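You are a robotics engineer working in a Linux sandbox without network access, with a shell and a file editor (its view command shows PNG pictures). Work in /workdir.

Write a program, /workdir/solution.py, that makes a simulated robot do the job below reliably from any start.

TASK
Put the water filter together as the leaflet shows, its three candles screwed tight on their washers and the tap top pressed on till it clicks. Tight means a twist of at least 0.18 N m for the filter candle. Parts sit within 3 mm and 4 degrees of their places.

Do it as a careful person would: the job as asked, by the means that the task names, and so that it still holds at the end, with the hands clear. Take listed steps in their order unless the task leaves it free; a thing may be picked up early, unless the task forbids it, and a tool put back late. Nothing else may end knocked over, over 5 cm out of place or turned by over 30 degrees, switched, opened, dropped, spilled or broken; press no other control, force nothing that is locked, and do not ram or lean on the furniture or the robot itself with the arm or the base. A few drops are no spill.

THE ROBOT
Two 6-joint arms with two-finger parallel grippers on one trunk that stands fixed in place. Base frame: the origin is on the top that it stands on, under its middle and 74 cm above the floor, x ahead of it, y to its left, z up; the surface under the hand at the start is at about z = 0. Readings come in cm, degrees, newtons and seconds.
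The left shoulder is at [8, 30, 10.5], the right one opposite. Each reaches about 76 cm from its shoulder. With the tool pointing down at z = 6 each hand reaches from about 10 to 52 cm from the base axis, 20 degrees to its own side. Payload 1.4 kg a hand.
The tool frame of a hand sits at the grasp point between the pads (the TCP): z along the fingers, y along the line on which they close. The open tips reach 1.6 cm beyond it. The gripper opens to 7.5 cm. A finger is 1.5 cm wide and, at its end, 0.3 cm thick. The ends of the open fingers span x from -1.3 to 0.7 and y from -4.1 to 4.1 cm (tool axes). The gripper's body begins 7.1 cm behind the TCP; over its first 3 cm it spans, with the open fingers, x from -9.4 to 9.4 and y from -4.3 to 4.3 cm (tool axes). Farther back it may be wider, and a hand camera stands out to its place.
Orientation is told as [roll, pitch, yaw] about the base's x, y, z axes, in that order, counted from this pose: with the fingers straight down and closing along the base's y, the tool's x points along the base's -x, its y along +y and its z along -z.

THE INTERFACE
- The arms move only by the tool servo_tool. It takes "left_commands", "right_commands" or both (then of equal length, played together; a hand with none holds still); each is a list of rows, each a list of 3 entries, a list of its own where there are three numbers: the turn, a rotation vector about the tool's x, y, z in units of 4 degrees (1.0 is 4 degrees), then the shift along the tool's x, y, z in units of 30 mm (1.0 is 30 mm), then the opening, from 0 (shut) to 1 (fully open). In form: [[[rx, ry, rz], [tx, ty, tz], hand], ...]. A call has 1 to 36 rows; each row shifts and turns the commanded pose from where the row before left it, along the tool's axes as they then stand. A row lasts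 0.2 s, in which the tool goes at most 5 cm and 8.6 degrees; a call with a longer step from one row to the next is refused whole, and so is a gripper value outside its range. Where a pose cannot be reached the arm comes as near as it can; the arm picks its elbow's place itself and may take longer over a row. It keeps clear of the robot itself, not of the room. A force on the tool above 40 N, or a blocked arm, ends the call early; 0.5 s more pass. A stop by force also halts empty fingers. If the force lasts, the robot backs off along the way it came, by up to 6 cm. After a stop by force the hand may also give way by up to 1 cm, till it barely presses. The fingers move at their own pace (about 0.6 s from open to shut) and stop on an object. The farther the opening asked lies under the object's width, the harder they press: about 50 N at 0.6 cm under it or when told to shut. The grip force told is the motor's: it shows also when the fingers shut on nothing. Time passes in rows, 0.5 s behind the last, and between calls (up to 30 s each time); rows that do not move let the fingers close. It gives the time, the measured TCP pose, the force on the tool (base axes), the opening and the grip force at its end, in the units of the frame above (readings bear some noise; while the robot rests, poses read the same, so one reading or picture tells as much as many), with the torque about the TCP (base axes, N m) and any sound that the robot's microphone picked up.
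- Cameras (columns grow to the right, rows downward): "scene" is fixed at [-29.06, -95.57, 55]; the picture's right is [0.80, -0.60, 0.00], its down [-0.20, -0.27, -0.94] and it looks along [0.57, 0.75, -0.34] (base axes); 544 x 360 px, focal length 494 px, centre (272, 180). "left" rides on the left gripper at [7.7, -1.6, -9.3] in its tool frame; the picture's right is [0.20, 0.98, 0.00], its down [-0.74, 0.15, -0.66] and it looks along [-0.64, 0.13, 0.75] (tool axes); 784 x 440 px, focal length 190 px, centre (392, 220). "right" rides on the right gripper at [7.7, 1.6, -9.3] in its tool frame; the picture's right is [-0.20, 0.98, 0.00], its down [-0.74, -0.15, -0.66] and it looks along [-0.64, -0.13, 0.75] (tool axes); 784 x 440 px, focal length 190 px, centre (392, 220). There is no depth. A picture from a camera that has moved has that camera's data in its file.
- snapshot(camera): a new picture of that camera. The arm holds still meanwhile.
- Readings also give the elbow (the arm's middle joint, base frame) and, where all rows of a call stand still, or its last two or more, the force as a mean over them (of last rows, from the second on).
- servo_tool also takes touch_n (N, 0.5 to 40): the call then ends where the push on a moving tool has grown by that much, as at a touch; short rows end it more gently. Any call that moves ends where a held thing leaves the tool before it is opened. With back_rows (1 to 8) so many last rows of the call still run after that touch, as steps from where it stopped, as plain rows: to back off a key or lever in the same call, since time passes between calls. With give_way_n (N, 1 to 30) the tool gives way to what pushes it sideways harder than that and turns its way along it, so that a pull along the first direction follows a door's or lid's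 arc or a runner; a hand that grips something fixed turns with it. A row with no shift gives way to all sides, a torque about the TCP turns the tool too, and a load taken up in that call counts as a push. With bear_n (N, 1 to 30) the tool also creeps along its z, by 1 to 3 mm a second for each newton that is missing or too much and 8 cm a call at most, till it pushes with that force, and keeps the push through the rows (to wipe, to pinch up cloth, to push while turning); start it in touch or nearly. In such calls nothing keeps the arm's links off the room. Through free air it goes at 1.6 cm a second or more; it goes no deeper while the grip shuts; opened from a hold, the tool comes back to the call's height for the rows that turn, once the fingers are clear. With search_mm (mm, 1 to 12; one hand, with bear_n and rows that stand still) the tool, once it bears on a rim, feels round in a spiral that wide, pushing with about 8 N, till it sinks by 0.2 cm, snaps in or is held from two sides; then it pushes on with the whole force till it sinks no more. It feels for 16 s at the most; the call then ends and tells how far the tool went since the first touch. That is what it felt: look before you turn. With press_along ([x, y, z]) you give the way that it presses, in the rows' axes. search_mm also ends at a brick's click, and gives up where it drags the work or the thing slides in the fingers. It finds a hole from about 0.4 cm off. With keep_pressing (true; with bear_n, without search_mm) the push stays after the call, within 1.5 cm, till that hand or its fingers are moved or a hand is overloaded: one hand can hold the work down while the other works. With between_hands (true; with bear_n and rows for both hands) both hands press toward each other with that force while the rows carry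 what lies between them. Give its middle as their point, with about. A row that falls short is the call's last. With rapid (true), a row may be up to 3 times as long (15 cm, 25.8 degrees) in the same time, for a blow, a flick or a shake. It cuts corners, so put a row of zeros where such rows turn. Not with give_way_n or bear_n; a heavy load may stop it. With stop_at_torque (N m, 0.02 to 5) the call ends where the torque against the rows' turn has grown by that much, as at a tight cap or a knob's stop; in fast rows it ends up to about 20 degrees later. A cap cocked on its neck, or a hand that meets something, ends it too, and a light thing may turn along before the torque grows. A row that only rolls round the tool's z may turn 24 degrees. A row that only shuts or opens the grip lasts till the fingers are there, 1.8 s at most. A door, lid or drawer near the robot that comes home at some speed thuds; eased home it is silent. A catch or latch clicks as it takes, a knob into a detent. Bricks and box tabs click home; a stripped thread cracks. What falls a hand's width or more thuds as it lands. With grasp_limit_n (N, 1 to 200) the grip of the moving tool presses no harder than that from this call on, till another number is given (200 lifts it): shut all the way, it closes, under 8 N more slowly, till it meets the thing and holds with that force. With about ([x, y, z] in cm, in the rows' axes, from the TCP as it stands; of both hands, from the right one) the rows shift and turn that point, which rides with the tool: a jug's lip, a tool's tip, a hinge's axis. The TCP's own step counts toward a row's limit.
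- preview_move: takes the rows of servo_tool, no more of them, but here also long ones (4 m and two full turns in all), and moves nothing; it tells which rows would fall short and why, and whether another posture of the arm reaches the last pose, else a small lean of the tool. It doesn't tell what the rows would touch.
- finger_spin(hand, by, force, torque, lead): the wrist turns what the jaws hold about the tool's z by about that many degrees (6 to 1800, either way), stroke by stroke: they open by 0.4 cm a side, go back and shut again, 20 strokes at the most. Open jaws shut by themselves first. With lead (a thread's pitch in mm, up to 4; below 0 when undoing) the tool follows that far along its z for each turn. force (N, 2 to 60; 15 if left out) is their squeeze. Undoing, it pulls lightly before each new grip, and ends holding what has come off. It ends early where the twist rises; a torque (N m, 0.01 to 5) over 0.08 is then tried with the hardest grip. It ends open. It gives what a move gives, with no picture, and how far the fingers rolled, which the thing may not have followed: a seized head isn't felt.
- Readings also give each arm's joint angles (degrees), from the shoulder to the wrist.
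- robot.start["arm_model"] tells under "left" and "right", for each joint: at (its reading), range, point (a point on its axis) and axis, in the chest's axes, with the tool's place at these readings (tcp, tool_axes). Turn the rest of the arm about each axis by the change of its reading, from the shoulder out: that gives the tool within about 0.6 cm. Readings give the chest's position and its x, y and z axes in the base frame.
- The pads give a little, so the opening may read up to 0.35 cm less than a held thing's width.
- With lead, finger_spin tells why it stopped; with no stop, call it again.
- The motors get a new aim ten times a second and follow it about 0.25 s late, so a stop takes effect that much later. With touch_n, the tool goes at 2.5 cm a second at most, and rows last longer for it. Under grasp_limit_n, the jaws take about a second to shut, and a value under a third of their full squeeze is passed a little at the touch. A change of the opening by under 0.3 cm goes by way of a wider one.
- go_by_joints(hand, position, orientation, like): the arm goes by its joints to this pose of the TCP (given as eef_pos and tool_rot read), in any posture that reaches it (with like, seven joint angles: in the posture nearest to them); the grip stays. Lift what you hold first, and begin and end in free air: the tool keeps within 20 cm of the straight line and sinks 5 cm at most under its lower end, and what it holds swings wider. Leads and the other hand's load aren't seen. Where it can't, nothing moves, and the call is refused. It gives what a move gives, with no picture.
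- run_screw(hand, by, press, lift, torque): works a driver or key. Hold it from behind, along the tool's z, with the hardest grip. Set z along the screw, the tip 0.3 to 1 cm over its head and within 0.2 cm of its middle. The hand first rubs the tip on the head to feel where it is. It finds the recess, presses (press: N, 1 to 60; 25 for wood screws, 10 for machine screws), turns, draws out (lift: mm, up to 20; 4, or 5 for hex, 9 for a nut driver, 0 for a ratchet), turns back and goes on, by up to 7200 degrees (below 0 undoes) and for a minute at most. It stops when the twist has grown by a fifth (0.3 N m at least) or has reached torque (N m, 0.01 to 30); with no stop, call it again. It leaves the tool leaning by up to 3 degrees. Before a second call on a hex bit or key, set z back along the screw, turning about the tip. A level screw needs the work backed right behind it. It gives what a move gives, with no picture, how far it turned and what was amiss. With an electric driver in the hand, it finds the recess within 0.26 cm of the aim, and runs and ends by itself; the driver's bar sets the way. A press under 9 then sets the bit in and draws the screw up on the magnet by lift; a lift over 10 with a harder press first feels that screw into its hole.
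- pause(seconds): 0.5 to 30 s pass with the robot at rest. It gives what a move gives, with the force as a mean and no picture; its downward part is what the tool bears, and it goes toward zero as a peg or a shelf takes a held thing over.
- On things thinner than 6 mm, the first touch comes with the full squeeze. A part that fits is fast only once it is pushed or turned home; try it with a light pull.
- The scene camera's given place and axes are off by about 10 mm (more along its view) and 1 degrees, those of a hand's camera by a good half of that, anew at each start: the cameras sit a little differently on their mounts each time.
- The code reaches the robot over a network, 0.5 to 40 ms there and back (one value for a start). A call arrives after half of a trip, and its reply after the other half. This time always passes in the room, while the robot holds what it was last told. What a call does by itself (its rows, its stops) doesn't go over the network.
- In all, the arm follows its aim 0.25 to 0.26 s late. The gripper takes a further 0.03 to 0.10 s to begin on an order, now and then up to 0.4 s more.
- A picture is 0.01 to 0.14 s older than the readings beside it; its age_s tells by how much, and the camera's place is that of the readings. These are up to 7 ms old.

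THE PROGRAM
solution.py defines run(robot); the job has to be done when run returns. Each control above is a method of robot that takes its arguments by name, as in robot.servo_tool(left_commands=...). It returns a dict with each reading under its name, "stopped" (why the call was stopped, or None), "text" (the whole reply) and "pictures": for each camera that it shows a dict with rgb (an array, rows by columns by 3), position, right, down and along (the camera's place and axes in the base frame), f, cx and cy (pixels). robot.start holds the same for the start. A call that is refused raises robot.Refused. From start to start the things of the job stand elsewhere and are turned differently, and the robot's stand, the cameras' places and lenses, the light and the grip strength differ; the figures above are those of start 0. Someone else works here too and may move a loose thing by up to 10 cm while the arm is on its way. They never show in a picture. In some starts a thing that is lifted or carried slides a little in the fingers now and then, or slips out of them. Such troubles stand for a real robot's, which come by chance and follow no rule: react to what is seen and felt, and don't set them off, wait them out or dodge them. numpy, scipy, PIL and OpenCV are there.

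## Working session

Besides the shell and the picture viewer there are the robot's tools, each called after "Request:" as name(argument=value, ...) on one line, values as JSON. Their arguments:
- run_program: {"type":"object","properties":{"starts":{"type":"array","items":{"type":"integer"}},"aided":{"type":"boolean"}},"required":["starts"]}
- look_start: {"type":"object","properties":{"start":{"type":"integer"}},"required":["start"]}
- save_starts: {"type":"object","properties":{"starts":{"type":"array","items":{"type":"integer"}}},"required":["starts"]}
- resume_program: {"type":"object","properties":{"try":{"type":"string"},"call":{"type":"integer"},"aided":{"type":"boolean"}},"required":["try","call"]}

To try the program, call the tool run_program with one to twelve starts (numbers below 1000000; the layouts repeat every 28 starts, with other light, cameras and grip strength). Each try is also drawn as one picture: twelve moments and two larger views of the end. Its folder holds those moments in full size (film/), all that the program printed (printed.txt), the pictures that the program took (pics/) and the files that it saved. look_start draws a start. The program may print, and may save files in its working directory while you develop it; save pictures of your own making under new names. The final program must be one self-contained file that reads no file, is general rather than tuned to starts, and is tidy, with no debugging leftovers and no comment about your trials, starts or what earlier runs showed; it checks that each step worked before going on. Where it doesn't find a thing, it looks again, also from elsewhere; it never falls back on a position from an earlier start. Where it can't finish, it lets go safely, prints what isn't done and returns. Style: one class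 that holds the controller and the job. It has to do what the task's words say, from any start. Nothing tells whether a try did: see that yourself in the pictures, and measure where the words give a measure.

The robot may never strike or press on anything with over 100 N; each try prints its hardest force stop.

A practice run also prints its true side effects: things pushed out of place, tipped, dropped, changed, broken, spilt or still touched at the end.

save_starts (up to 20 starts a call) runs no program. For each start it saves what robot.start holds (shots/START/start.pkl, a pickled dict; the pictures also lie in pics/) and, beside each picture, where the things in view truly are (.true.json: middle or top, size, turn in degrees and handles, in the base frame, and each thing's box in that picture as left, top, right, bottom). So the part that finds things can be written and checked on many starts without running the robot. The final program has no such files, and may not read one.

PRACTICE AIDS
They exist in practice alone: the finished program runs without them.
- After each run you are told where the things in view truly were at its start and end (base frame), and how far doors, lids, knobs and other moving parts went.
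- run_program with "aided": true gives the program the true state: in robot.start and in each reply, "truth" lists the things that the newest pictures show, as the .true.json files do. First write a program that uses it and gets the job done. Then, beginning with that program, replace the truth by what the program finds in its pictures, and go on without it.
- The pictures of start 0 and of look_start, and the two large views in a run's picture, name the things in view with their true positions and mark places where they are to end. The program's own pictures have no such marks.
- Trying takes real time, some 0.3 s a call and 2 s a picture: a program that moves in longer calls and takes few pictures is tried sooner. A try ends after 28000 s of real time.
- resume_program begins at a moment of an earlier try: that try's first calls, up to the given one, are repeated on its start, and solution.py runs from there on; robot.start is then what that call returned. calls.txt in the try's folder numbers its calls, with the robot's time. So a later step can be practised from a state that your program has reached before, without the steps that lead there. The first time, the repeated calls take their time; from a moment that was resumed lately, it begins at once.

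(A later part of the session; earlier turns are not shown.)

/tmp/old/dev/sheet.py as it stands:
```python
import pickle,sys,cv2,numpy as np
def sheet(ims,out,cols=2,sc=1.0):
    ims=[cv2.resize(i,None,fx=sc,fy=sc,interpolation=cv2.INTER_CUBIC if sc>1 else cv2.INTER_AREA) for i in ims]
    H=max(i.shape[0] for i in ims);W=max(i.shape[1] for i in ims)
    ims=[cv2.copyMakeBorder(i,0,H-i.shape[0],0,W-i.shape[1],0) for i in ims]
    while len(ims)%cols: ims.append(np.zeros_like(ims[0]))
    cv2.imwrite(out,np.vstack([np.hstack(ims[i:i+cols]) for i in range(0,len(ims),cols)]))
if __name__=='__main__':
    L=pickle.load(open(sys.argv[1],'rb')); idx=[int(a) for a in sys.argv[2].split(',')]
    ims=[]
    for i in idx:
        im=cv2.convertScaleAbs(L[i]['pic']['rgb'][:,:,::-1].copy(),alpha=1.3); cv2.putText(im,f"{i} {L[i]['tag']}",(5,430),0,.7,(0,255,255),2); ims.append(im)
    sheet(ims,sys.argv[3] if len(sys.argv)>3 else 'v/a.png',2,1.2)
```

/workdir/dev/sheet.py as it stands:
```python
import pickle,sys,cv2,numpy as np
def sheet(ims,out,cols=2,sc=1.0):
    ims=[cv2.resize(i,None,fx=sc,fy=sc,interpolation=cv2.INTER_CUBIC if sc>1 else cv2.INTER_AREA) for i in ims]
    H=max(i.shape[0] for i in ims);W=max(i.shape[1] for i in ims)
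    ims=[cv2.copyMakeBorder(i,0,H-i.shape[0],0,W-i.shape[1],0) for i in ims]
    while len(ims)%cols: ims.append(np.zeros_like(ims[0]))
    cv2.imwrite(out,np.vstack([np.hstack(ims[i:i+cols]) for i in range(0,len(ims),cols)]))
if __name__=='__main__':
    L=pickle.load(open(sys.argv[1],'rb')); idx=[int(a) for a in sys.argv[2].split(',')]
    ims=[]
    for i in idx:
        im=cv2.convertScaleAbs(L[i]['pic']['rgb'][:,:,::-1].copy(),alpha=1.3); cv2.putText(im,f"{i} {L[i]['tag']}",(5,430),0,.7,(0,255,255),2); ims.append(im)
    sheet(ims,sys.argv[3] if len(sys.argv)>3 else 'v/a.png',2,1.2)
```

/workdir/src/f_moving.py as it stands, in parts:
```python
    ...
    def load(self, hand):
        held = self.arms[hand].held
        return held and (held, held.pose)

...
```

```bash
cd /workdir; cat src/i_screwing.py src/j_job.py; cat dev/harness.py; cat dev/x6.py; cat build.sh
```

```text
    # ------------------------------------------------------------ screwing

    def best_stroke(self, hand, candle):
        """The grip and the two yaws between which the hand can turn a candle farthest."""
        ease, strokes = self.grip_eases(hand, candle, self.pose(candle), [0])[0], []
        for count in range(3, 14):
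            spans = np.array([np.roll(ease, -k, 1) for k in range(count)])
            worth = np.minimum(spans.min(0) - 1.1, 0) * 100 + 10 * count + 10 * spans.mean(0)
            tilt, first = np.unravel_index(worth.argmax(), worth.shape)
            strokes.append(Record(worth=worth.max(), hand=hand, grip=grip_pose(HOLDS["candle"], TILTS[tilt]),
                                  end=YAWS[first], start=YAWS[first] + 10 * (count - 1)))
        return max(strokes, key=lambda stroke: stroke.worth)

    def swing(self, stroke, candle, start, end, sink=0.0, **options):
        """Swings the hand round the candle's axis; gives the yaw reached and the twist against the hand."""
        hand, yaws = stroke.hand, np.linspace(start, end, int(abs(end - start) / 7.5) + 2)[1:]
        tools = shift(*self.pose(candle)[:3, 3] - [0, 0, sink]) @ turn(2, yaws) @ stroke.grip
        stopped = self.play(hand, link_frames(hand, self.joints_for(hand, tools) + self.arms[hand].trim)[6], **options)
        if stopped and "torque" not in stopped:
            raise Setback("the %s hand was stopped (%s)" % (hand, stopped))
        reached = end + (heading(self.pose(hand)[:2, 1]) - 90 - end + 180) % 360 - 180 if stopped else end
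        self.note("swing", hand, candle, reached)
        return reached, np.inf if stopped else self.reply[hand + "_torque"][2]

    def tighten(self, stroke, candle, yaw):
        """Turns on in small steps, while the twist holds up; tells whether it has become tight."""
        twists = []
        while yaw - 3 > stroke.end - 8 and len(twists) < 8:
            yaw, twist = self.swing(stroke, candle, yaw, yaw - 3, 0.1)
            twists.append(twist)
            if len(twists) >= 4 and np.mean(twists[-3:]) > 0.32 or len(twists) >= 3 and np.mean(twists[-3:]) < 0.08:
                break
        return yaw, len(twists) >= 4 and np.mean(twists[-4:]) > 0.22

    def screw(self, candle):
        """Turns a candle, stroke by stroke, until it is tight."""
        stroke = max((self.best_stroke(hand, candle) for hand in SIDES), key=lambda s: s.worth + 20 * (s.hand == "left"))
        hand, gap, turned = stroke.hand, HOLDS["candle"].width + 1.3, 0

        def tool():
            return shift(*self.pose(candle)[:3, 3]) @ turn(2, stroke.start) @ stroke.grip
        self.park(OTHER[hand])
        self.arms[hand].gap = gap
        self.come_near(hand, lambda: self.clear_of(hand, tool(), 3), candle)
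        while not candle.tight:
            if turned > 2400:
                raise Setback("the candle does not get tight", gravity=4)
            self.settle(hand, tool())
            self.set_gap(hand, 0)
            yaw, left = stroke.start, candle.pose[2, 3] - THREAD_END
            while yaw > stroke.end and not candle.tight:
                goal = max(yaw - 30, stroke.end) if left < 0.14 else stroke.end
                yaw, twist = self.swing(stroke, candle, yaw, goal, 0.1, stop_at_torque=0.25)
                if twist > 0.16:
                    yaw, candle.tight = self.tighten(stroke, candle, yaw)
            self.set_gap(hand, gap)
            turned += stroke.start - yaw
            candle.pose = shift(0, 0, -min(PITCH * (stroke.start - yaw) / 360, max(left, 0))) @ candle.pose
            self.loosen(candle, spread([0.01, 0.01, 0.04], 0.1))
            self.loosen_stack(0.4 if candle.tight else 0.05)
            if candle.tight:
                self.draw_back(hand)
            else:
                self.swing(stroke, candle, yaw, stroke.start)
            self.confirm(hand, candle, candle.parent)
            self.note("stroke", turned, candle.pose[:3, 3])

    def screw_down(self, candle):
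        """Screws a candle tight, and sees that it has come down on its washer."""
        self.search("base")
        if not candle.tight:
            self.screw(candle)
        for _ in range(2):
            self.inspect(self.busy_hand(), candle.parent)
        if candle.pose[2, 3] > THREAD_END + 0.2:
            candle.tight = False
            raise Setback("the candle binds above its washer")

    # ------------------------------------------------------------ the steps of the leaflet

    def next_seat(self, kind):
        """The seat for a part of this kind; of the three studs, the farthest free one."""
        on, taken = self.all_of(SEATS[kind].on)[0], [part.seat.place[:2] for part in self.all_of(kind) if part.seat]
        places = [TAP] if kind in ("seal", "tap top") else STUDS if COUNTS[kind] == 3 else [(0, 0, 0)]
        places = [at for at in places if all(norm(np.subtract(at[:2], other)) > 1 for other in taken)]
        at = max(places, key=lambda at: norm((apply(self.pose(on), at) - shoulder("left")[:3, 3])[:2]))
        return make_seat(on, (*at[:2], SEATS[kind].height))

    def holder(self):
        return next((hand for hand, arm in self.arms.items() if arm.held), None)

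    def fetch(self, kind, seat):
        """Takes up a part of this kind with a grip that suits its seat, if need be by way of another spot."""
        for _ in range(4):
            loose = [part for part in self.all_of(kind) if not part.seat and (part.parent or not part.missed)]
            for part in loose:
                if part.upset and kind in FALLEN_MARKS and not part.parent:
                    self.study(part)
            plan = max((self.direct_plan(part, seat) for part in [p for p in loose if p.parent] or loose),
                       key=lambda plan: plan.ease)
            relay = self.easing_move(plan.part, seat) if plan.ease < 0.7 else plan
            if relay.ease < plan.ease + 0.2:
                break
            self.note("plan", relay)
            self.pick(relay)
            self.set_down(relay.hand, relay.part, relay.spot)
        self.note("plan", plan)
        if plan.ease < 0.15:
            self.inspect(self.nearer_hand(plan.part), plan.part)
            raise Setback("no hand can take the %s to its place" % kind)
        self.pick(plan)

    def place(self, kind):
        """Takes a part of this kind to its seat and lets go of it there."""
        self.search("base")
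        seat = self.next_seat(kind)
        if not self.holder():
            self.search(kind)
            self.fetch(kind, seat)
        hand = self.holder()
        part = self.arms[hand].held
        if self.turn_seat(hand, part, seat) < 0.1:
            self.set_down(hand, part)
            raise Setback("the %s needs another grip" % kind)
        self.park(OTHER[hand])
        self.hover(hand, part, seat)
        self.heard = ""
        self.insert(hand, part, seat)
        if kind == "tap top":
            self.press_till_click(hand, part, seat)
        self.release(hand, part, seat)
        return hand, part, seat

    def fit(self, kind):
        """Places a part of this kind until it sits right, and screws it down if it is a candle."""
        for _ in range(4):
            for arm in self.arms.values():
                arm.refused, arm.stumbles = np.zeros((0, 6)), []
            hand, part, seat = self.persist(kind, self.place, kind)
            if self.persist(kind, self.sits_right, hand, part, seat) or "snap" in self.heard and part.parent:
                part.seat = seat
                return self.persist(kind, self.screw_down, part) if kind == "candle" else None
            self.note("setback", Setback("does not sit right"))
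        raise Setback("the %s does not sit right" % kind)

    def recover(self, kind, afresh):
        """After a setback: gets the hands free, and finds again what has moved or fallen."""
        for hand, arm in self.arms.items():
            if arm.held and not self.grips(hand):
                self.lose(arm.held)
                arm.held = None
            elif arm.held and arm.held.missed:
                self.put(arm.held, hand, arm.held.gripped, self.mishap(arm.held))
            if not arm.held and not arm.gap:
                self.set_gap(hand, self.reply[hand + "_finger_gap"] + 1.5)
            if not self.is_parked(hand):
                self.slide(hand, self.clear_of(hand, self.pose(hand), 4))
                self.look(hand)
            if arm.held and (afresh or arm.held.kind != kind):
                self.set_down(hand, arm.held)

    def shun_stumbles(self):
        """A posture in which things have gone wrong twice is shunned."""
        for hand, arm in self.arms.items():
            if any(abs(arm.q - q).max() < 3 for q in arm.stumbles) and not self.is_parked(hand):
                arm.refused = np.vstack([arm.refused, arm.q])
            arm.stumbles.append(arm.q)

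    def persist(self, kind, step, *arguments):
        """Does a step, and after a setback tries it anew."""
        troubles = []
        while sum(trouble.gravity for trouble in troubles) < 10:
            try:
                if troubles:
                    self.recover(kind, len(troubles) % 3 == 0)
                return step(*arguments)
            except Setback as setback:
                self.note("setback", setback)
                troubles.append(setback)
                self.shun_stumbles()
        raise troubles[-1]

    def park_both(self):
        for hand in SIDES:
            self.park(hand)

    def withdraw(self):
        """Sets down what is still held and folds both arms away."""
        try:
            if self.holder():
                self.persist(None, self.recover, None, True)
            self.persist(None, self.park_both)
        except Setback as setback:
            print("The arms are not folded away: %s." % setback)
            for hand, arm in self.arms.items():
                if arm.held:
                    self.slide(hand, shift(0, 0, -self.pose(arm.held)[2, 3]) @ self.pose(hand), touch_n=6)
                    self.set_gap(hand, FULL_GAP)

    def assemble(self):
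        steps = list(STEPS)
        try:
            self.survey()
            while steps:
                self.note("step", steps[0])
                self.fit(steps[0])
                steps.pop(0)
            print("The water filter is put together.")
        except Setback as setback:
            print("Not fitted: %s (%s)." % (", ".join(steps), setback))
        self.withdraw()


def run(robot):
    FilterAssembly(robot).assemble()


# ---- development harness
import pickle, os, time, traceback, copy
class Recorder:
    def __init__(s, robot, n=0):
        s.r = robot; s.start = robot.start; s.Refused = robot.Refused; s.n = n; s.log = []; s.last={}; s.hands=None
        s.log.append(('start', None, s.strip(robot.start)))
    def watch(s, r):
        if 'left_eef_pos' in r: s.hands=(r['left_eef_pos'],r['right_eef_pos'])
        for t in r.get('truth',[]):
            if t['name'] in NAMES and t['tilt']>20 and (t['name'],round(t['centre'][0]),round(t['centre'][1])) not in s.last:
                s.last[t['name'],round(t['centre'][0]),round(t['centre'][1])]=1;say(s.n,'TIPPED',t)
            if t['name'] in NAMES and COUNTS[NAMES[t['name']]]==1:
                old=s.last.get(t['name']);s.last[t['name']]=t
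                if old and old['foot_top_z'][0]<.1 and t['foot_top_z'][0]<.1 and norm(np.subtract(old['centre'],t['centre']))>1: say(s.n,'MOVED',t['name'],old['centre'],t['centre'],old['yaw'],t['yaw'],t['tilt'],s.hands)
    def strip(s, r):
        r = dict(r); r['pictures'] = {k: {a: b for a, b in p.items() if a != 'rgb'} for k, p in r.get('pictures', {}).items()}
        return r
    def __getattr__(s, name):
        def call(**kw):
            s.n += 1; r = getattr(s.r, name)(**kw); s.log.append((name, kw, s.strip(r)))
            if r.get('heard') or r['stopped']: say(s.n,name,'HEARD',r.get('heard'),'STOPPED',r['stopped'])
            s.watch(r)
            return r
        return call
def state(job): return {**{k: v for k, v in vars(job).items() if k not in ('robot', 'room')},'sightings':[Record(hand=s.hand,q=s.q,round=s.round) for s in job.sightings]}
NAMES={'water filter base':'base','tap seal':'seal','tap top':'tap top','candle deck':'deck','sealing washer':'washer','upper tank':'tank','filter lid':'lid','strainer cup':'strainer','filler cap':'cap','filter candle':'candle'}
def true_pose(t):
    k=NAMES[t['name']];c=np.array(t['centre'],float);c[2]=t['foot_top_z'][0]
    if k=='base': return shift(*c)@turn(2,t['yaw']+90)@shift(1.79,0,0)
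    if k=='deck': return shift(*c)@turn(2,t['yaw']+90)@shift(-.8,0,0)
    return shift(*c)
np.set_printoptions(linewidth=200,suppress=True,precision=2)
def truth_of(job,part):
    ts=[t for t in job.robot.log[-1][2].get('truth',[]) if NAMES.get(t['name'])==part.kind]
    return min(ts,key=lambda t:norm(true_pose(t)[:3,3]-job.pose(part)[:3,3]),default=None)
def fs(f): return 'none' if f is None else f'n{f.count} sh{f.share:.2f} col{f.colours:.2f} sur{f.surprise:.0f}{f" m{f.marks}:{f.marks_share:.2f}" if f.marks>3 else ""} {"ok" if f.good else "BAD"}'
def draw(job,view,sc=2):
    im=cv2.resize(cv2.convertScaleAbs(view.rgb[:,:,::-1]*(1-.3*(view.free[...,None]==0)),alpha=1.3),None,fx=sc,fy=sc,interpolation=cv2.INTER_CUBIC)
    C=job.pose(job.arms[view.hand].camera)
    for p in job.parts:
        e=expected_edges(view,C,p.kind,job.pose(p),job.scene(p))
        if e is None: continue
        u=project(view,apply(inv(C)@job.pose(p),e.points));off,ok=edge_offsets(view,u,e,2)
        for a,o,g in zip(u,off,ok): cv2.circle(im,tuple(int(b) for b in ((a+.5)*sc-.5).round()),1,(0,255,0) if g and abs(o)<.8 else (0,255,255) if g else (0,0,255),-1)
    return im
import collections
RECENT=collections.deque(maxlen=3)
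def say(*a):
    open('notes.txt','a').write(' '.join(str(x) for x in a)+'\n')
def sounds(job):
    return job.reply.get('heard','')
class Dev(FilterAssembly):
    pictures=True
    def note(s,what,*a):
        n=s.robot.n
        if what=='look':
            hand,view=a
            say(n,'look',hand,'; '.join(p.kind+' '+fs(f) for p in s.parts for f in [view.fits.get(p.at)] if f and (not f.good or p.parent==hand or norm(s.pose(p)[:3,3]-s.pose(hand)[:3,3])<14)))
            if s.pictures: cv2.imwrite(f'o{n:04d}.jpg',draw(s,view))
        elif what=='swing':
            hand,part,yaw=a;t=truth_of(s,part);b=truth_of(s,part.parent)
            say(n,'swing',round(yaw),s.reply[hand+'_torque'][2],s.reply[hand+'_contact_force'],t and (t['yaw'],t['foot_top_z'][0],t['tilt']),b and (b['yaw'],b['tilt']))
        elif what=='shut':
            hand,part=a;say(n,'shut',s.reply[hand+'_finger_gap'],s.reply[hand+'_grip_force'],s.reply[hand+'_contact_force'],'tip',round(apply(s.pose(hand),finger_pieces(2)[0])[:,2].min()-s.pose(part)[2,3],2),[(t['centre'],t['tilt']) for t in [truth_of(s,part)] if t])
        elif what in('hover','lower','seated'):
            hand,part,seat=a[:3];e=s.off_seat(part,seat);t,b=truth_of(s,part),seat.on and truth_of(s,seat.on)
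            M,J=s.relative(part,seat.on);sg=np.sqrt(np.diag(J@s.covariance@J.T))
            tr=None
            if t and b:
                U=min([true_pose(b)@turn(2,a) for a in (0,120,240)],key=lambda U:norm(U[:2,0]-s.pose(seat.on)[:2,0])) if seat.on.kind in PERIODS else shift(*true_pose(b)[:3,3])@turn(2,heading(s.pose(seat.on)[:2,0]))
                tr=(inv(U@seat.pose)@true_pose(t))[:3,3]
            say(n,what,part.kind,'est',e[:3],(e[3:]/DEG).round(1),'sig',sg[:3],'true',tr,t and t['tilt'],b and b['tilt'],'F',s.reply[hand+'_contact_force'],*[round(x,2) for x in a[3:]])
        elif what=='study':
            p,v,fits,m=a;t=truth_of(s,p);b=m.argmin();names=['up','down']+[str(y) for y in range(0,360,15)];W=rests(p.kind)[:,:3,2];o=np.where(W@W[b]<.7,m,99).argmin()
            C=s.pose(s.arms[v.hand].camera);w=C[:3,3]-middle(p.kind,s.pose(p))
            say(n,'STUDY',p.kind,names[b],round(m[b],2),'next',names[o],round(m[o],2),'dist',round(norm(w)),'along',round(unit(w)@W[b],2),t and (t['tilt'],t['yaw']))
            v.sightings=None;pickle.dump((v,C,s.pose(p),p.kind,getattr(p,'laid',None)),open(f'st_{n:04d}.pkl','wb'))
        elif what=='mount':
            if a[1] is None or a[1].share<.9: say(n,'MOUNT',a[0],a[1] and (round(a[1].share,2),round(a[1].misfit,2)),a[2])
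        elif what=='mishap':
            p,f,o=a;say(n,'MISHAP',p.kind,getattr(p.parent,'kind',p.parent),fs(f),'->',fs(o),o.motion[:3],(o.motion[3:]/DEG).round(1))
        elif what=='settle':
            d=norm((s.pose(a[0])-a[1])[:3,3])
            if d>.6: say(n,'MISS',round(d,2),s.reply[a[0]+'_contact_force'])
        elif what=='plan':
            p=a[0];say(n,'plan',p.part.kind,s.pose(p.part)[:3,3].round(1),p.hand,round(p.ease,2),'side' if p.hold is not HOLDS[p.part.kind] else '','tilt',round(lean(p.grip)),'yaw',round(heading(p.grip[:2,1])-90),getattr(p,'spot',''))
        elif what=='step':
            s.steps=getattr(s,'steps',-1)+1;s.checkpoint(str(s.steps));say(n,'STEP',a[0],'t',s.reply['time_s'],'cpu',round(time.process_time()))
        elif what=='setback':
            say(n,'SETBACK',a[0],[f.name for f in traceback.extract_tb(a[0].__traceback__)][1:]);s.checkpoint(f's{n}')
            for m,blob in RECENT: open(f'lk_{m:04d}.pkl','wb').write(blob)
        elif what!='try': say(n,what,*a)
    def look(s,hand,picture=None):
        picture=picture or s.robot.snapshot(camera=hand)["pictures"][hand]
        st=state(s);RECENT.append((s.robot.n,pickle.dumps((st,hand,picture,s.robot.log[-1][2].get('truth')))))
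        return super().look(hand,picture)
    def checkpoint(s,name,**more):
        pickle.dump((state(s),s.robot.n,more),open(f'ck_{name}.pkl','wb'));say('checkpoint',name,'call',s.robot.n)
def resume(robot,run,name):
    st,n,more=pickle.load(open(f'/workdir/runs/{run}/ck_{name}.pkl','rb'))
    job=Dev.__new__(Dev);vars(job).update(st);job.room=None;job.robot=Recorder(robot,n);return job,Record(**more)
def guarded(f):
    def run(robot):
        box=[]
        try: f(robot,box)
        except Exception: traceback.print_exc(limit=-3)
        if box: pickle.dump(box[0].robot.log,open('log.pkl','wb'));box[0].checkpoint('end')
    return run
@guarded
def run(robot,box):
    job=Dev(Recorder(robot));box.append(job)
    job.assemble()
#!/bin/bash
# build.sh [extra files] : concatenates src into solution.py
cd /workdir; cat src/*.py "$@" > solution.py; python3 -m py_compile solution.py
```

```bash
cd /workdir; cat dev/ov.py | head -30; cat dev/lk.py; python3 dev/ov.py 033_start82 276,287,289,291; sed -n 270,290p runs/033_start82/calls.txt | cut -c1-200
```

```text
import sys,cv2
from sheet import sheet
# ov.py RUN n1,n2,RUN2:n3 [all|box]
run=sys.argv[1];box=[int(a) for a in sys.argv[3].split(',')] if len(sys.argv)>3 and ',' in sys.argv[3] else [0,0,1568,880] if len(sys.argv)>3 else [380,100,1180,640]
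ims=[]
for n in sys.argv[2].split(','):
    if ':' in n: run,n=n.split(':')
    im=cv2.imread(f'runs/{run}/o{int(n):04d}.jpg')[box[1]:box[3],box[0]:box[2]].copy();cv2.putText(im,run[4:]+' '+n,(5,25),0,.8,(0,255,255),2);ims.append(im)
sheet(ims,'v/a.png',2,min(1,900/(box[2]-box[0])))
from lib import *
# lk.py RUN:n ... replays saved looks with the present code
ims=[]
for a in sys.argv[1:]:
    run,n=a.split(':');st,hand,pic,truth=pickle.load(open(f'runs/{run}/lk_{int(n):04d}.pkl','rb'))
    job=FilterAssembly.__new__(FilterAssembly);vars(job).update(st);job.room=None
    def note(w,*b):
        if w=='mishap': print('   MISHAP',b[0].kind,fs(b[1]),fs(b[2]),b[2].evidence-b[1].evidence,b[2].motion[:3],b[2].motion[3:]/DEG)
        if w=='try': print('   try',b[1].kind,b[2],fs(b[3]))
    job.note=note
    for p in job.parts:p.missed=min(p.missed,p.parent is None)
    t=time.time();v=job.look(hand,pic)
    print(a,'; '.join(f'{p.kind}{"!"*p.missed} '+fs(v.fits[p.at]) for p in job.parts if v.fits.get(p.at)),round(time.time()-t,2))
    ims.append(draw(job,v)[:700,200:1368])
sheet(ims,'v/a.png',2,.75)
270 469.4 s snapshot
271 470.3 s servo_tool
272 471.2 s servo_tool
273 475.2 s servo_tool
274 476.1 s servo_tool
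275 480.1 s servo_tool
276 480.1 s snapshot
277 481.1 s servo_tool
278 482.0 s servo_tool
279 483.5 s servo_tool
280 485.3 s servo_tool
281 486.8 s servo_tool
282 488.3 s servo_tool
283 489.1 s servo_tool
284 490.0 s servo_tool
285 491.1 s servo_tool
286 495.5 s servo_tool
287 495.5 s snapshot
288 497.3 s servo_tool
289 497.4 s snapshot
290 504.8 s servo_tool
```

View /workdir/v/a.png

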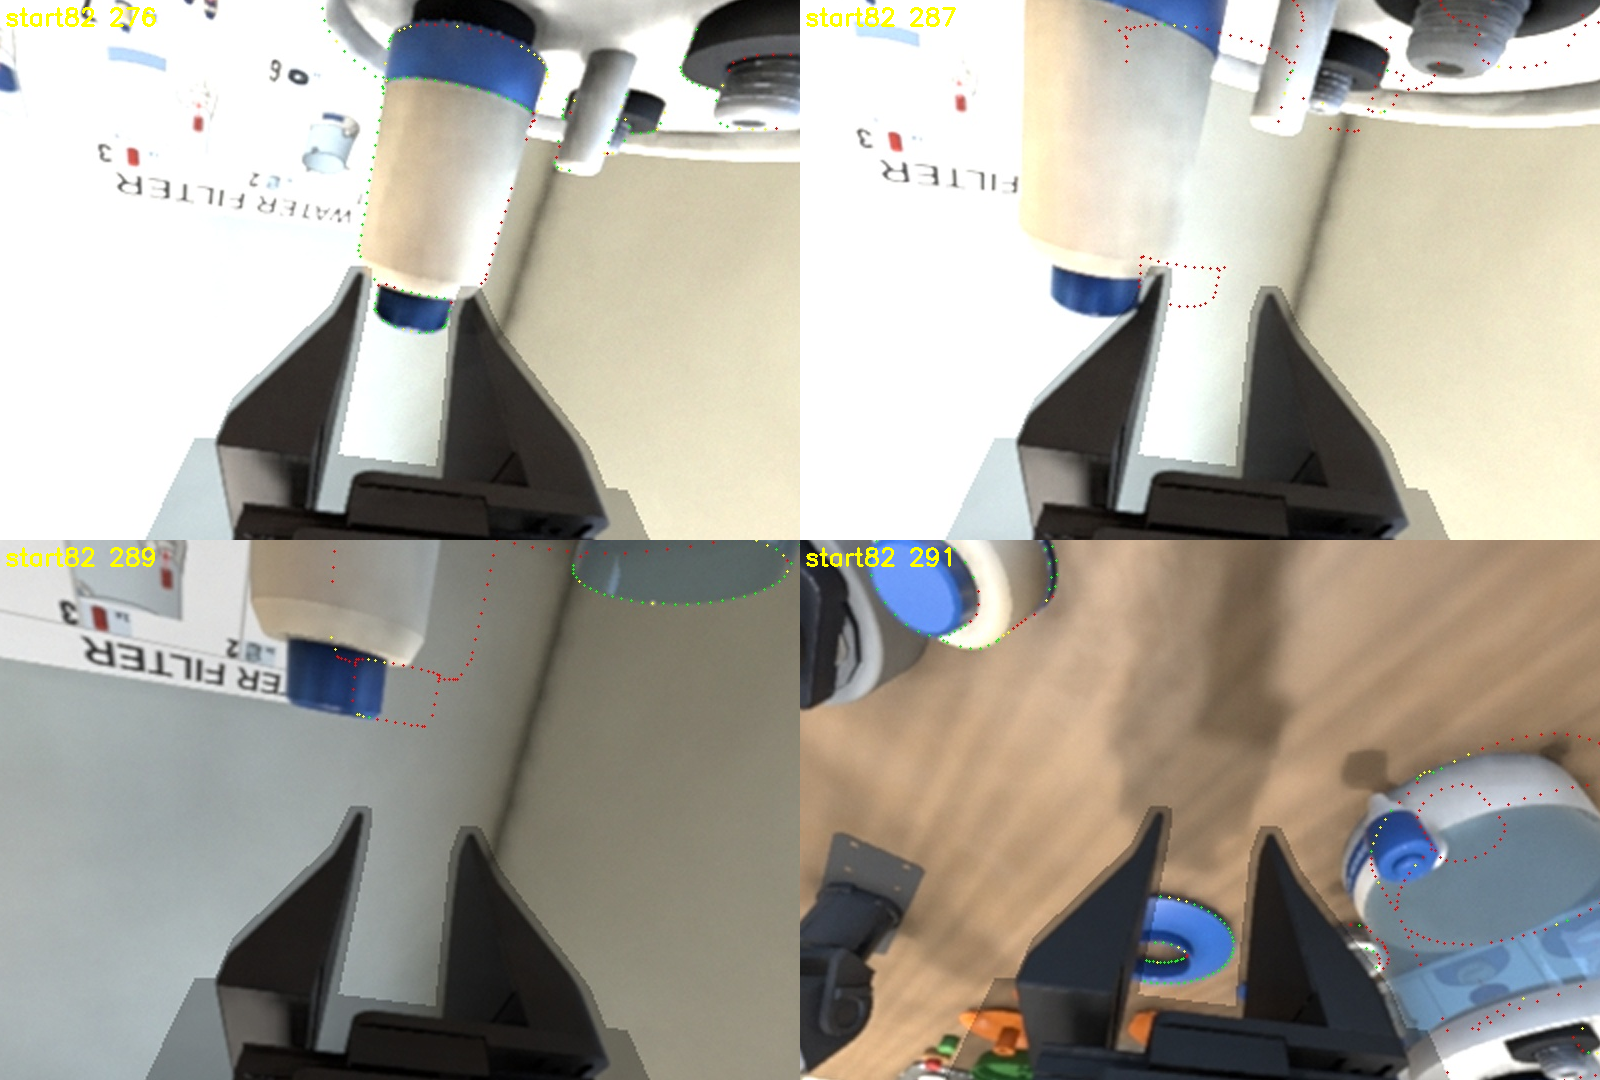

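```bash
cd /workdir; cat > dev/_q.py <<'E'
import pickle,numpy as np
np.set_printoptions(linewidth=200,suppress=True,precision=2)
L=pickle.load(open('runs/033_start82/log.pkl','rb'))
for n in range(271,288):
    name,kw,r=L[n]
    if name!='servo_tool': continue
    rows=kw['left_commands']
    print(n,len(rows),{k:v for k,v in kw.items() if 'commands' not in k},r['left_eef_pos'],r['left_tool_rot'],r['left_joint angles'],r['left_finger_gap'],r['left_contact_force'],r['stopped'])
    if n>=282 and n<286:
        print('   ',[(np.round(a,2).tolist(),np.round(b,2).tolist(),round(c,2)) for a,b,c in rows]); print('   ',r['text'][:500])
E
python3 dev/_q.py
```

```text
271 1 {} [43.41, 10.2, 26.27] [-14.4, -71.2, 42.3] [46.9, 9.1, 0.0, 83.8, 47.2, 156.1, 52.4] 4.07 [-0.6, 0.3, -1.5] None
272 1 {} [43.42, 10.21, 26.28] [-14.4, -71.2, 42.4] [46.9, 9.1, 0.0, 83.8, 47.3, 156.0, 52.4] 2.67 [-0.3, 1.6, 0.2] None
273 17 {'stop_at_torque': 0.25} [44.2, 11.45, 25.96] [7.9, -71.6, -99.4] [6.2, 23.8, 0.0, 61.9, 79.5, 18.9, -77.0] 2.67 [-0.4, 0.5, 1.0] None
274 1 {} [43.97, 11.41, 25.79] [2.1, -71.8, -93.9] [6.2, 24.4, 0.0, 61.3, 81.0, 18.7, -76.7] 4.01 [-0.1, 0.3, 0.9] None
275 17 {} [43.36, 10.2, 26.22] [-14.2, -70.9, 42.0] [46.9, 9.0, 0.0, 83.8, 47.4, 155.7, 52.5] 4.01 [-1.0, 2.4, -1.0] None
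277 1 {} [43.36, 10.2, 26.24] [-14.3, -70.9, 42.1] [46.9, 9.0, 0.0, 83.9, 47.3, 155.6, 52.4] 4.01 [-0.6, 0.2, 0.0] None
278 1 {} [43.38, 10.19, 26.23] [-14.1, -71.1, 41.8] [46.9, 9.0, 0.0, 84.0, 47.0, 155.7, 52.1] 2.67 [0.5, 0.2, 0.5] None
279 5 {'stop_at_torque': 0.25} [43.36, 10.72, 26.95] [-11.8, -73.4, 10.7] [39.4, -10.5, 0.0, 110.0, 10.7, 126.0, 15.7] 2.7 [0.2, -1.3, 1.0] None
280 5 {'stop_at_torque': 0.25} [43.5, 11.19, 27.19] [-3.0, -74.6, -28.3] [23.9, -15.6, 0.0, 115.1, 6.0, 82.7, -1.2] 2.68 [-0.5, 0.1, -1.0] None
281 5 {'stop_at_torque': 0.25} [43.84, 11.5, 26.73] [5.4, -73.2, -66.7] [10.6, -5.8, 0.0, 104.8, 16.3, 42.3, -20.9] 2.68 [-2.7, 1.4, -1.6] None
282 5 {'stop_at_torque': 0.25} [44.23, 11.52, 25.88] [7.1, -71.5, -98.8] [6.1, 24.3, 0.0, 61.3, 80.5, 18.9, -77.6] 2.68 [-3.2, 0.0, -0.3] None
    [([1.43, 0.08, 0.48], [0.05, 0.02, 0.01], 0.0), ([1.43, 0.07, 0.47], [0.05, 0.02, 0.01], 0.0), ([1.43, 0.06, 0.45], [0.06, 0.02, 0.01], 0.0), ([1.43, 0.06, 0.45], [0.06, 0.01, 0.01], 0.0), ([1.42, 0.05, 0.45], [0.06, 0.01, 0.01], 0.0)]
    time_s: 488.3
left_eef_pos: [44.23, 11.52, 25.88]
left_tool_rot: [7.1, -71.5, -98.8]
left_contact_force: [-3.2, 0.0, -0.3]
left_torque: [0.01, -0.18, 0.19]
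left_finger_gap: 2.68
left_grip_force: 53.3
left_joint angles: [6.1, 24.3, 0.0, 61.3, 80.5, 18.9, -77.6]
left_elbow: [18.68, 28.8, 34.53]
right_eef_pos: [21.46, -42.95, 35.44]
right_tool_rot: [0.2, -52.1, -40.0]
right_contact_force: [-0.4, 0.3, 0.4]
right_torque: [0.0, 0.0, 0.04]
right_finger_gap: 2.83
right_grip_force: 0.1
right_joint angles
283 1 {} [45.46, 11.23, 26.05] [9.8, -72.2, -102.5] [6.1, 29.3, 0.0, 53.7, 85.0, 18.0, -80.5] 2.73 [-11.0, -1.4, -1.3] None
    [([0.29, -0.05, 1.47], [-0.04, 0.51, 0.03], 0.0)]
    time_s: 489.1
left_eef_pos: [45.46, 11.23, 26.05]
left_tool_rot: [9.8, -72.2, -102.5]
left_contact_force: [-11.0, -1.4, -1.3]
left_torque: [0.1, 0.3, 0.02]
left_finger_gap: 2.73
left_grip_force: 52.8
left_joint angles: [6.1, 29.3, 0.0, 53.7, 85.0, 18.0, -80.5]
left_elbow: [20.94, 28.66, 33.65]
right_eef_pos: [21.46, -42.96, 35.44]
right_tool_rot: [0.2, -52.1, -40.0]
right_contact_force: [0.6, 0.3, -0.1]
right_torque: [-0.01, 0.03, 0.0]
right_finger_gap: 2.83
right_grip_force: 0.0
right_joint ang
284 2 {} [49.77, 10.12, 28.03] [55.4, -61.7, -149.7] [6.6, 36.1, 0.0, 40.5, 83.7, 16.6, -93.4] 0.0 [-3.6, -1.9, -1.3] None
    [([-0.15, 0.0, 1.63], [-0.0, 0.62, 0.02], 0.0), ([-0.15, 0.0, 1.63], [0.07, 0.61, 0.02], 0.0)]
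    time_s: 490.0
left_eef_pos: [49.77, 10.12, 28.03]
left_tool_rot: [55.4, -61.7, -149.7]
left_contact_force: [-3.6, -1.9, -1.3]
left_torque: [-0.05, -0.22, 0.01]
left_finger_gap: 0.0
left_grip_force: 40.8
left_joint angles: [6.6, 36.1, 0.0, 40.5, 83.7, 16.6, -93.4]
left_elbow: [23.27, 27.8, 31.95]
right_eef_pos: [21.46, -42.95, 35.44]
right_tool_rot: [0.2, -52.1, -40.0]
right_contact_force: [-0.6, 0.0, -0.5]
right_torque: [0.02, -0.01, 0.0]
right_finger_gap: 2.83
right_grip_force: 0.0
right_joint 
285 1 {} [50.16, 10.46, 27.64] [55.0, -59.9, -149.1] [6.4, 36.3, 0.0, 40.5, 83.7, 17.8, -95.0] 3.99 [-1.4, -1.0, -0.2] None
    [([-0.0, 0.0, 0.0], [-0.0, 0.0, 0.0], 0.54)]
    time_s: 491.1
left_eef_pos: [50.16, 10.46, 27.64]
left_tool_rot: [55.0, -59.9, -149.1]
left_contact_force: [-1.4, -1.0, -0.2]
left_mean force: [-1.38, -1.65, -0.38]
left_torque: [-0.01, -0.16, 0.03]
left_finger_gap: 3.99
left_grip_force: 0.1
left_joint angles: [6.4, 36.3, 0.0, 40.5, 83.7, 17.8, -95.0]
left_elbow: [23.37, 27.7, 31.69]
right_eef_pos: [21.46, -42.95, 35.44]
right_tool_rot: [0.2, -52.1, -40.0]
right_contact_force: [0.0, -1.2, -0.2]
right_mean force: [0.1, -0.1, 0.09]
right_torque: [
286 19 {} [42.79, 11.45, 26.95] [-8.2, -73.2, 37.7] [46.9, 7.8, 0.0, 84.4, 48.7, 158.4, 51.4] 3.97 [-3.4, 2.1, 2.2] None
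```

```bash
cd /workdir; sed -i 's/b\[2\].evidence-b\[1\].evidence,//' dev/lk.py; ls runs/033_start82/lk_*; python3 dev/lk.py 033_start82:323 033_start82:325 033_start82:365 033_start82:472 033_start82:474 2>&1 | cut -c1-250; cat dev/lib.py | head -60
```

```text
runs/033_start82/lk_0015.pkl
runs/033_start82/lk_0017.pkl
runs/033_start82/lk_0021.pkl
runs/033_start82/lk_0270.pkl
runs/033_start82/lk_0276.pkl
runs/033_start82/lk_0287.pkl
runs/033_start82/lk_0323.pkl
runs/033_start82/lk_0325.pkl
runs/033_start82/lk_0327.pkl
runs/033_start82/lk_0365.pkl
runs/033_start82/lk_0367.pkl
runs/033_start82/lk_0370.pkl
runs/033_start82/lk_0407.pkl
runs/033_start82/lk_0409.pkl
runs/033_start82/lk_0413.pkl
runs/033_start82/lk_0449.pkl
runs/033_start82/lk_0451.pkl
runs/033_start82/lk_0454.pkl
runs/033_start82/lk_0472.pkl
runs/033_start82/lk_0474.pkl
runs/033_start82/lk_0478.pkl
033_start82:323 base!! n144 sh0.16 col0.84 sur6 m23:0.33 BAD; deck n71 sh0.39 col0.94 sur6 BAD; strainer n10 sh1.00 col1.00 sur1 ok; tank n20 sh0.72 col0.61 sur2 ok; tap top n22 sh0.00 col0.50 sur1 BAD; candle n70 sh0.81 col0.87 sur0 ok 0.28
033_start82:325 base! n53 sh0.57 col0.86 sur67 BAD; deck n8 sh0.43 col0.33 sur3 BAD; lid n111 sh0.95 col0.97 sur2 ok; cap n32 sh1.00 col0.97 sur1 ok; strainer n47 sh0.96 col0.95 sur0 ok; candle n68 sh0.83 col0.89 sur0 ok 0.2
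033_start82:365 base!! n44 sh0.30 col0.88 sur10 BAD; deck n15 sh0.12 col0.60 sur1 BAD; lid n111 sh0.90 col0.96 sur1 ok; cap n32 sh1.00 col0.97 sur1 ok; strainer n48 sh0.94 col0.96 sur0 ok; candle n68 sh0.86 col0.87 sur0 ok 0.19
033_start82:472 base!! n97 sh0.09 col0.85 sur0 m27:0.24 BAD; deck n31 sh0.43 col1.00 sur2 BAD; tank n63 sh0.77 col0.69 sur1 ok; tap top n34 sh0.06 col0.52 sur0 BAD; candle n83 sh0.86 col0.88 sur1 ok; candle n20 sh0.79 col0.76 sur0 ok 0.21
033_start82:474 base n189 sh0.43 col0.91 sur45 m38:0.05 BAD; deck n71 sh0.67 col0.88 sur12 ok; candle n41 sh0.53 col0.91 sur7 BAD; strainer n62 sh0.98 col1.00 sur2 ok; tank n42 sh0.76 col0.61 sur1 ok; tap top n24 sh0.08 col0.50 sur0 BAD; candle n46 s
import glob,pickle,sys,time,json,os
exec(compile(''.join(open(f).read() for f in sorted(glob.glob('/workdir/src/*.py'))),'/workdir/solution.py','exec'))
from sheet import sheet
np.set_printoptions(linewidth=200,suppress=True,precision=2)
NAMES={'water filter base':'base','tap seal':'seal','tap top':'tap top','candle deck':'deck','sealing washer':'washer','upper tank':'tank','filter lid':'lid','strainer cup':'strainer','filler cap':'cap','filter candle':'candle'}
def true_pose(t):
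    k=NAMES[t['name']];c=np.array(t['centre'],float);c[2]=t['foot_top_z'][0]
    if k=='base': return shift(*c)@turn(2,t['yaw']+90)@shift(1.79,0,0)
    if k=='deck': return shift(*c)@turn(2,t['yaw']+90)@shift(-.8,0,0)
    return shift(*c)
def draw(job,view,sc=2):
    im=cv2.resize(cv2.convertScaleAbs(view.rgb[:,:,::-1]*(1-.3*(view.free[...,None]==0)),alpha=1.3),None,fx=sc,fy=sc,interpolation=cv2.INTER_CUBIC)
    C=job.pose(job.arms[view.hand].camera)
    for p in job.parts:
        e=expected_edges(view,C,p.kind,job.pose(p),job.scene(p))
        if e is None: continue
        u=project(view,apply(inv(C)@job.pose(p),e.points));off,ok=edge_offsets(view,u,e,2)
        for a,o,g in zip(u,off,ok): cv2.circle(im,tuple(int(b) for b in ((a+.5)*sc-.5).round()),1,(0,255,0) if g and abs(o)<.8 else (0,255,255) if g else (0,0,255),-1)
    return im
def fs(f): return 'none' if f is None else f'n{f.count} sh{f.share:.2f} col{f.colours:.2f} sur{f.surprise:.0f}{f" m{f.marks}:{f.marks_share:.2f}" if f.marks>3 else ""} {"ok" if f.good else "BAD"}'
def load_log(run):
    L=pickle.load(open(f'runs/{run}/log.pkl','rb'))
    for c in ('left','right','scene'):
        files=sorted(glob.glob(f'runs/{run}/pics/*_{c}.png'),key=lambda f:int(os.path.basename(f).split('_')[0]))
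        ps=[r['pictures'][c] for name,kw,r in L if c in r['pictures']]
        for p,f in zip(ps[::-1],files[::-1]): p['rgb']=cv2.imread(f)[:,:,::-1].copy()
    return L
class Replay:
    def __init__(s,L): s.L=L;s.n=0;s.start=L[0][2];s.Refused=RuntimeError
    def __getattr__(s,name):
        def call(**kw):
            s.n+=1;assert s.L[s.n][0]==name,(s.n,name,s.L[s.n][0]);return s.L[s.n][2]
        return call
def rescan(L,note=None,each=None,stop=None):
    """runs the estimator over a log's pictures, whatever moves were made"""
    job=FilterAssembly(Record(start=L[0][2]))
    if note: job.note=note
    for h in SIDES:
        v=job.scan(h,L[0][2]['pictures'][h])
        if each: each(job,v,0)
    for n,(name,kw,r) in enumerate(L[:stop]):
        if name=='servo_tool': job.take_reading(r,'left' if 'left_commands' in kw else 'right',[])
        if name=='snapshot' and kw['camera']!='scene':
            v=job.scan(kw['camera'],r['pictures'][kw['camera']])
            if each: each(job,v,n)
    return job
def room_picture(job):
    im=cv2.applyColorMap((job.clutter*8).clip(0,255).astype('u1'),cv2.COLORMAP_JET);im=cv2.resize(im,None,fx=4,fy=4,interpolation=0)
    px=lambda x,y:(int((y+75.5)*4),int((x+10.5)*4))
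    for p in job.parts: cv2.circle(im,px(*job.pose(p)[:2,3]),int(SOLIDS[p.kind][0,3]*4),(255,255,255),1)
    cv2.line(im,px(80,-75),px(80,job.wall),(0,255,0));cv2.line(im,px(-10,job.wall),px(80,job.wall),(0,255,0))
    return im[::-1,::-1].copy()
def load_job(path):
    st=pickle.load(open(path,'rb'));st=st[0] if isinstance(st,tuple) else st
    job=FilterAssembly.__new__(FilterAssembly);vars(job).update(st);job.room=None;return job
```

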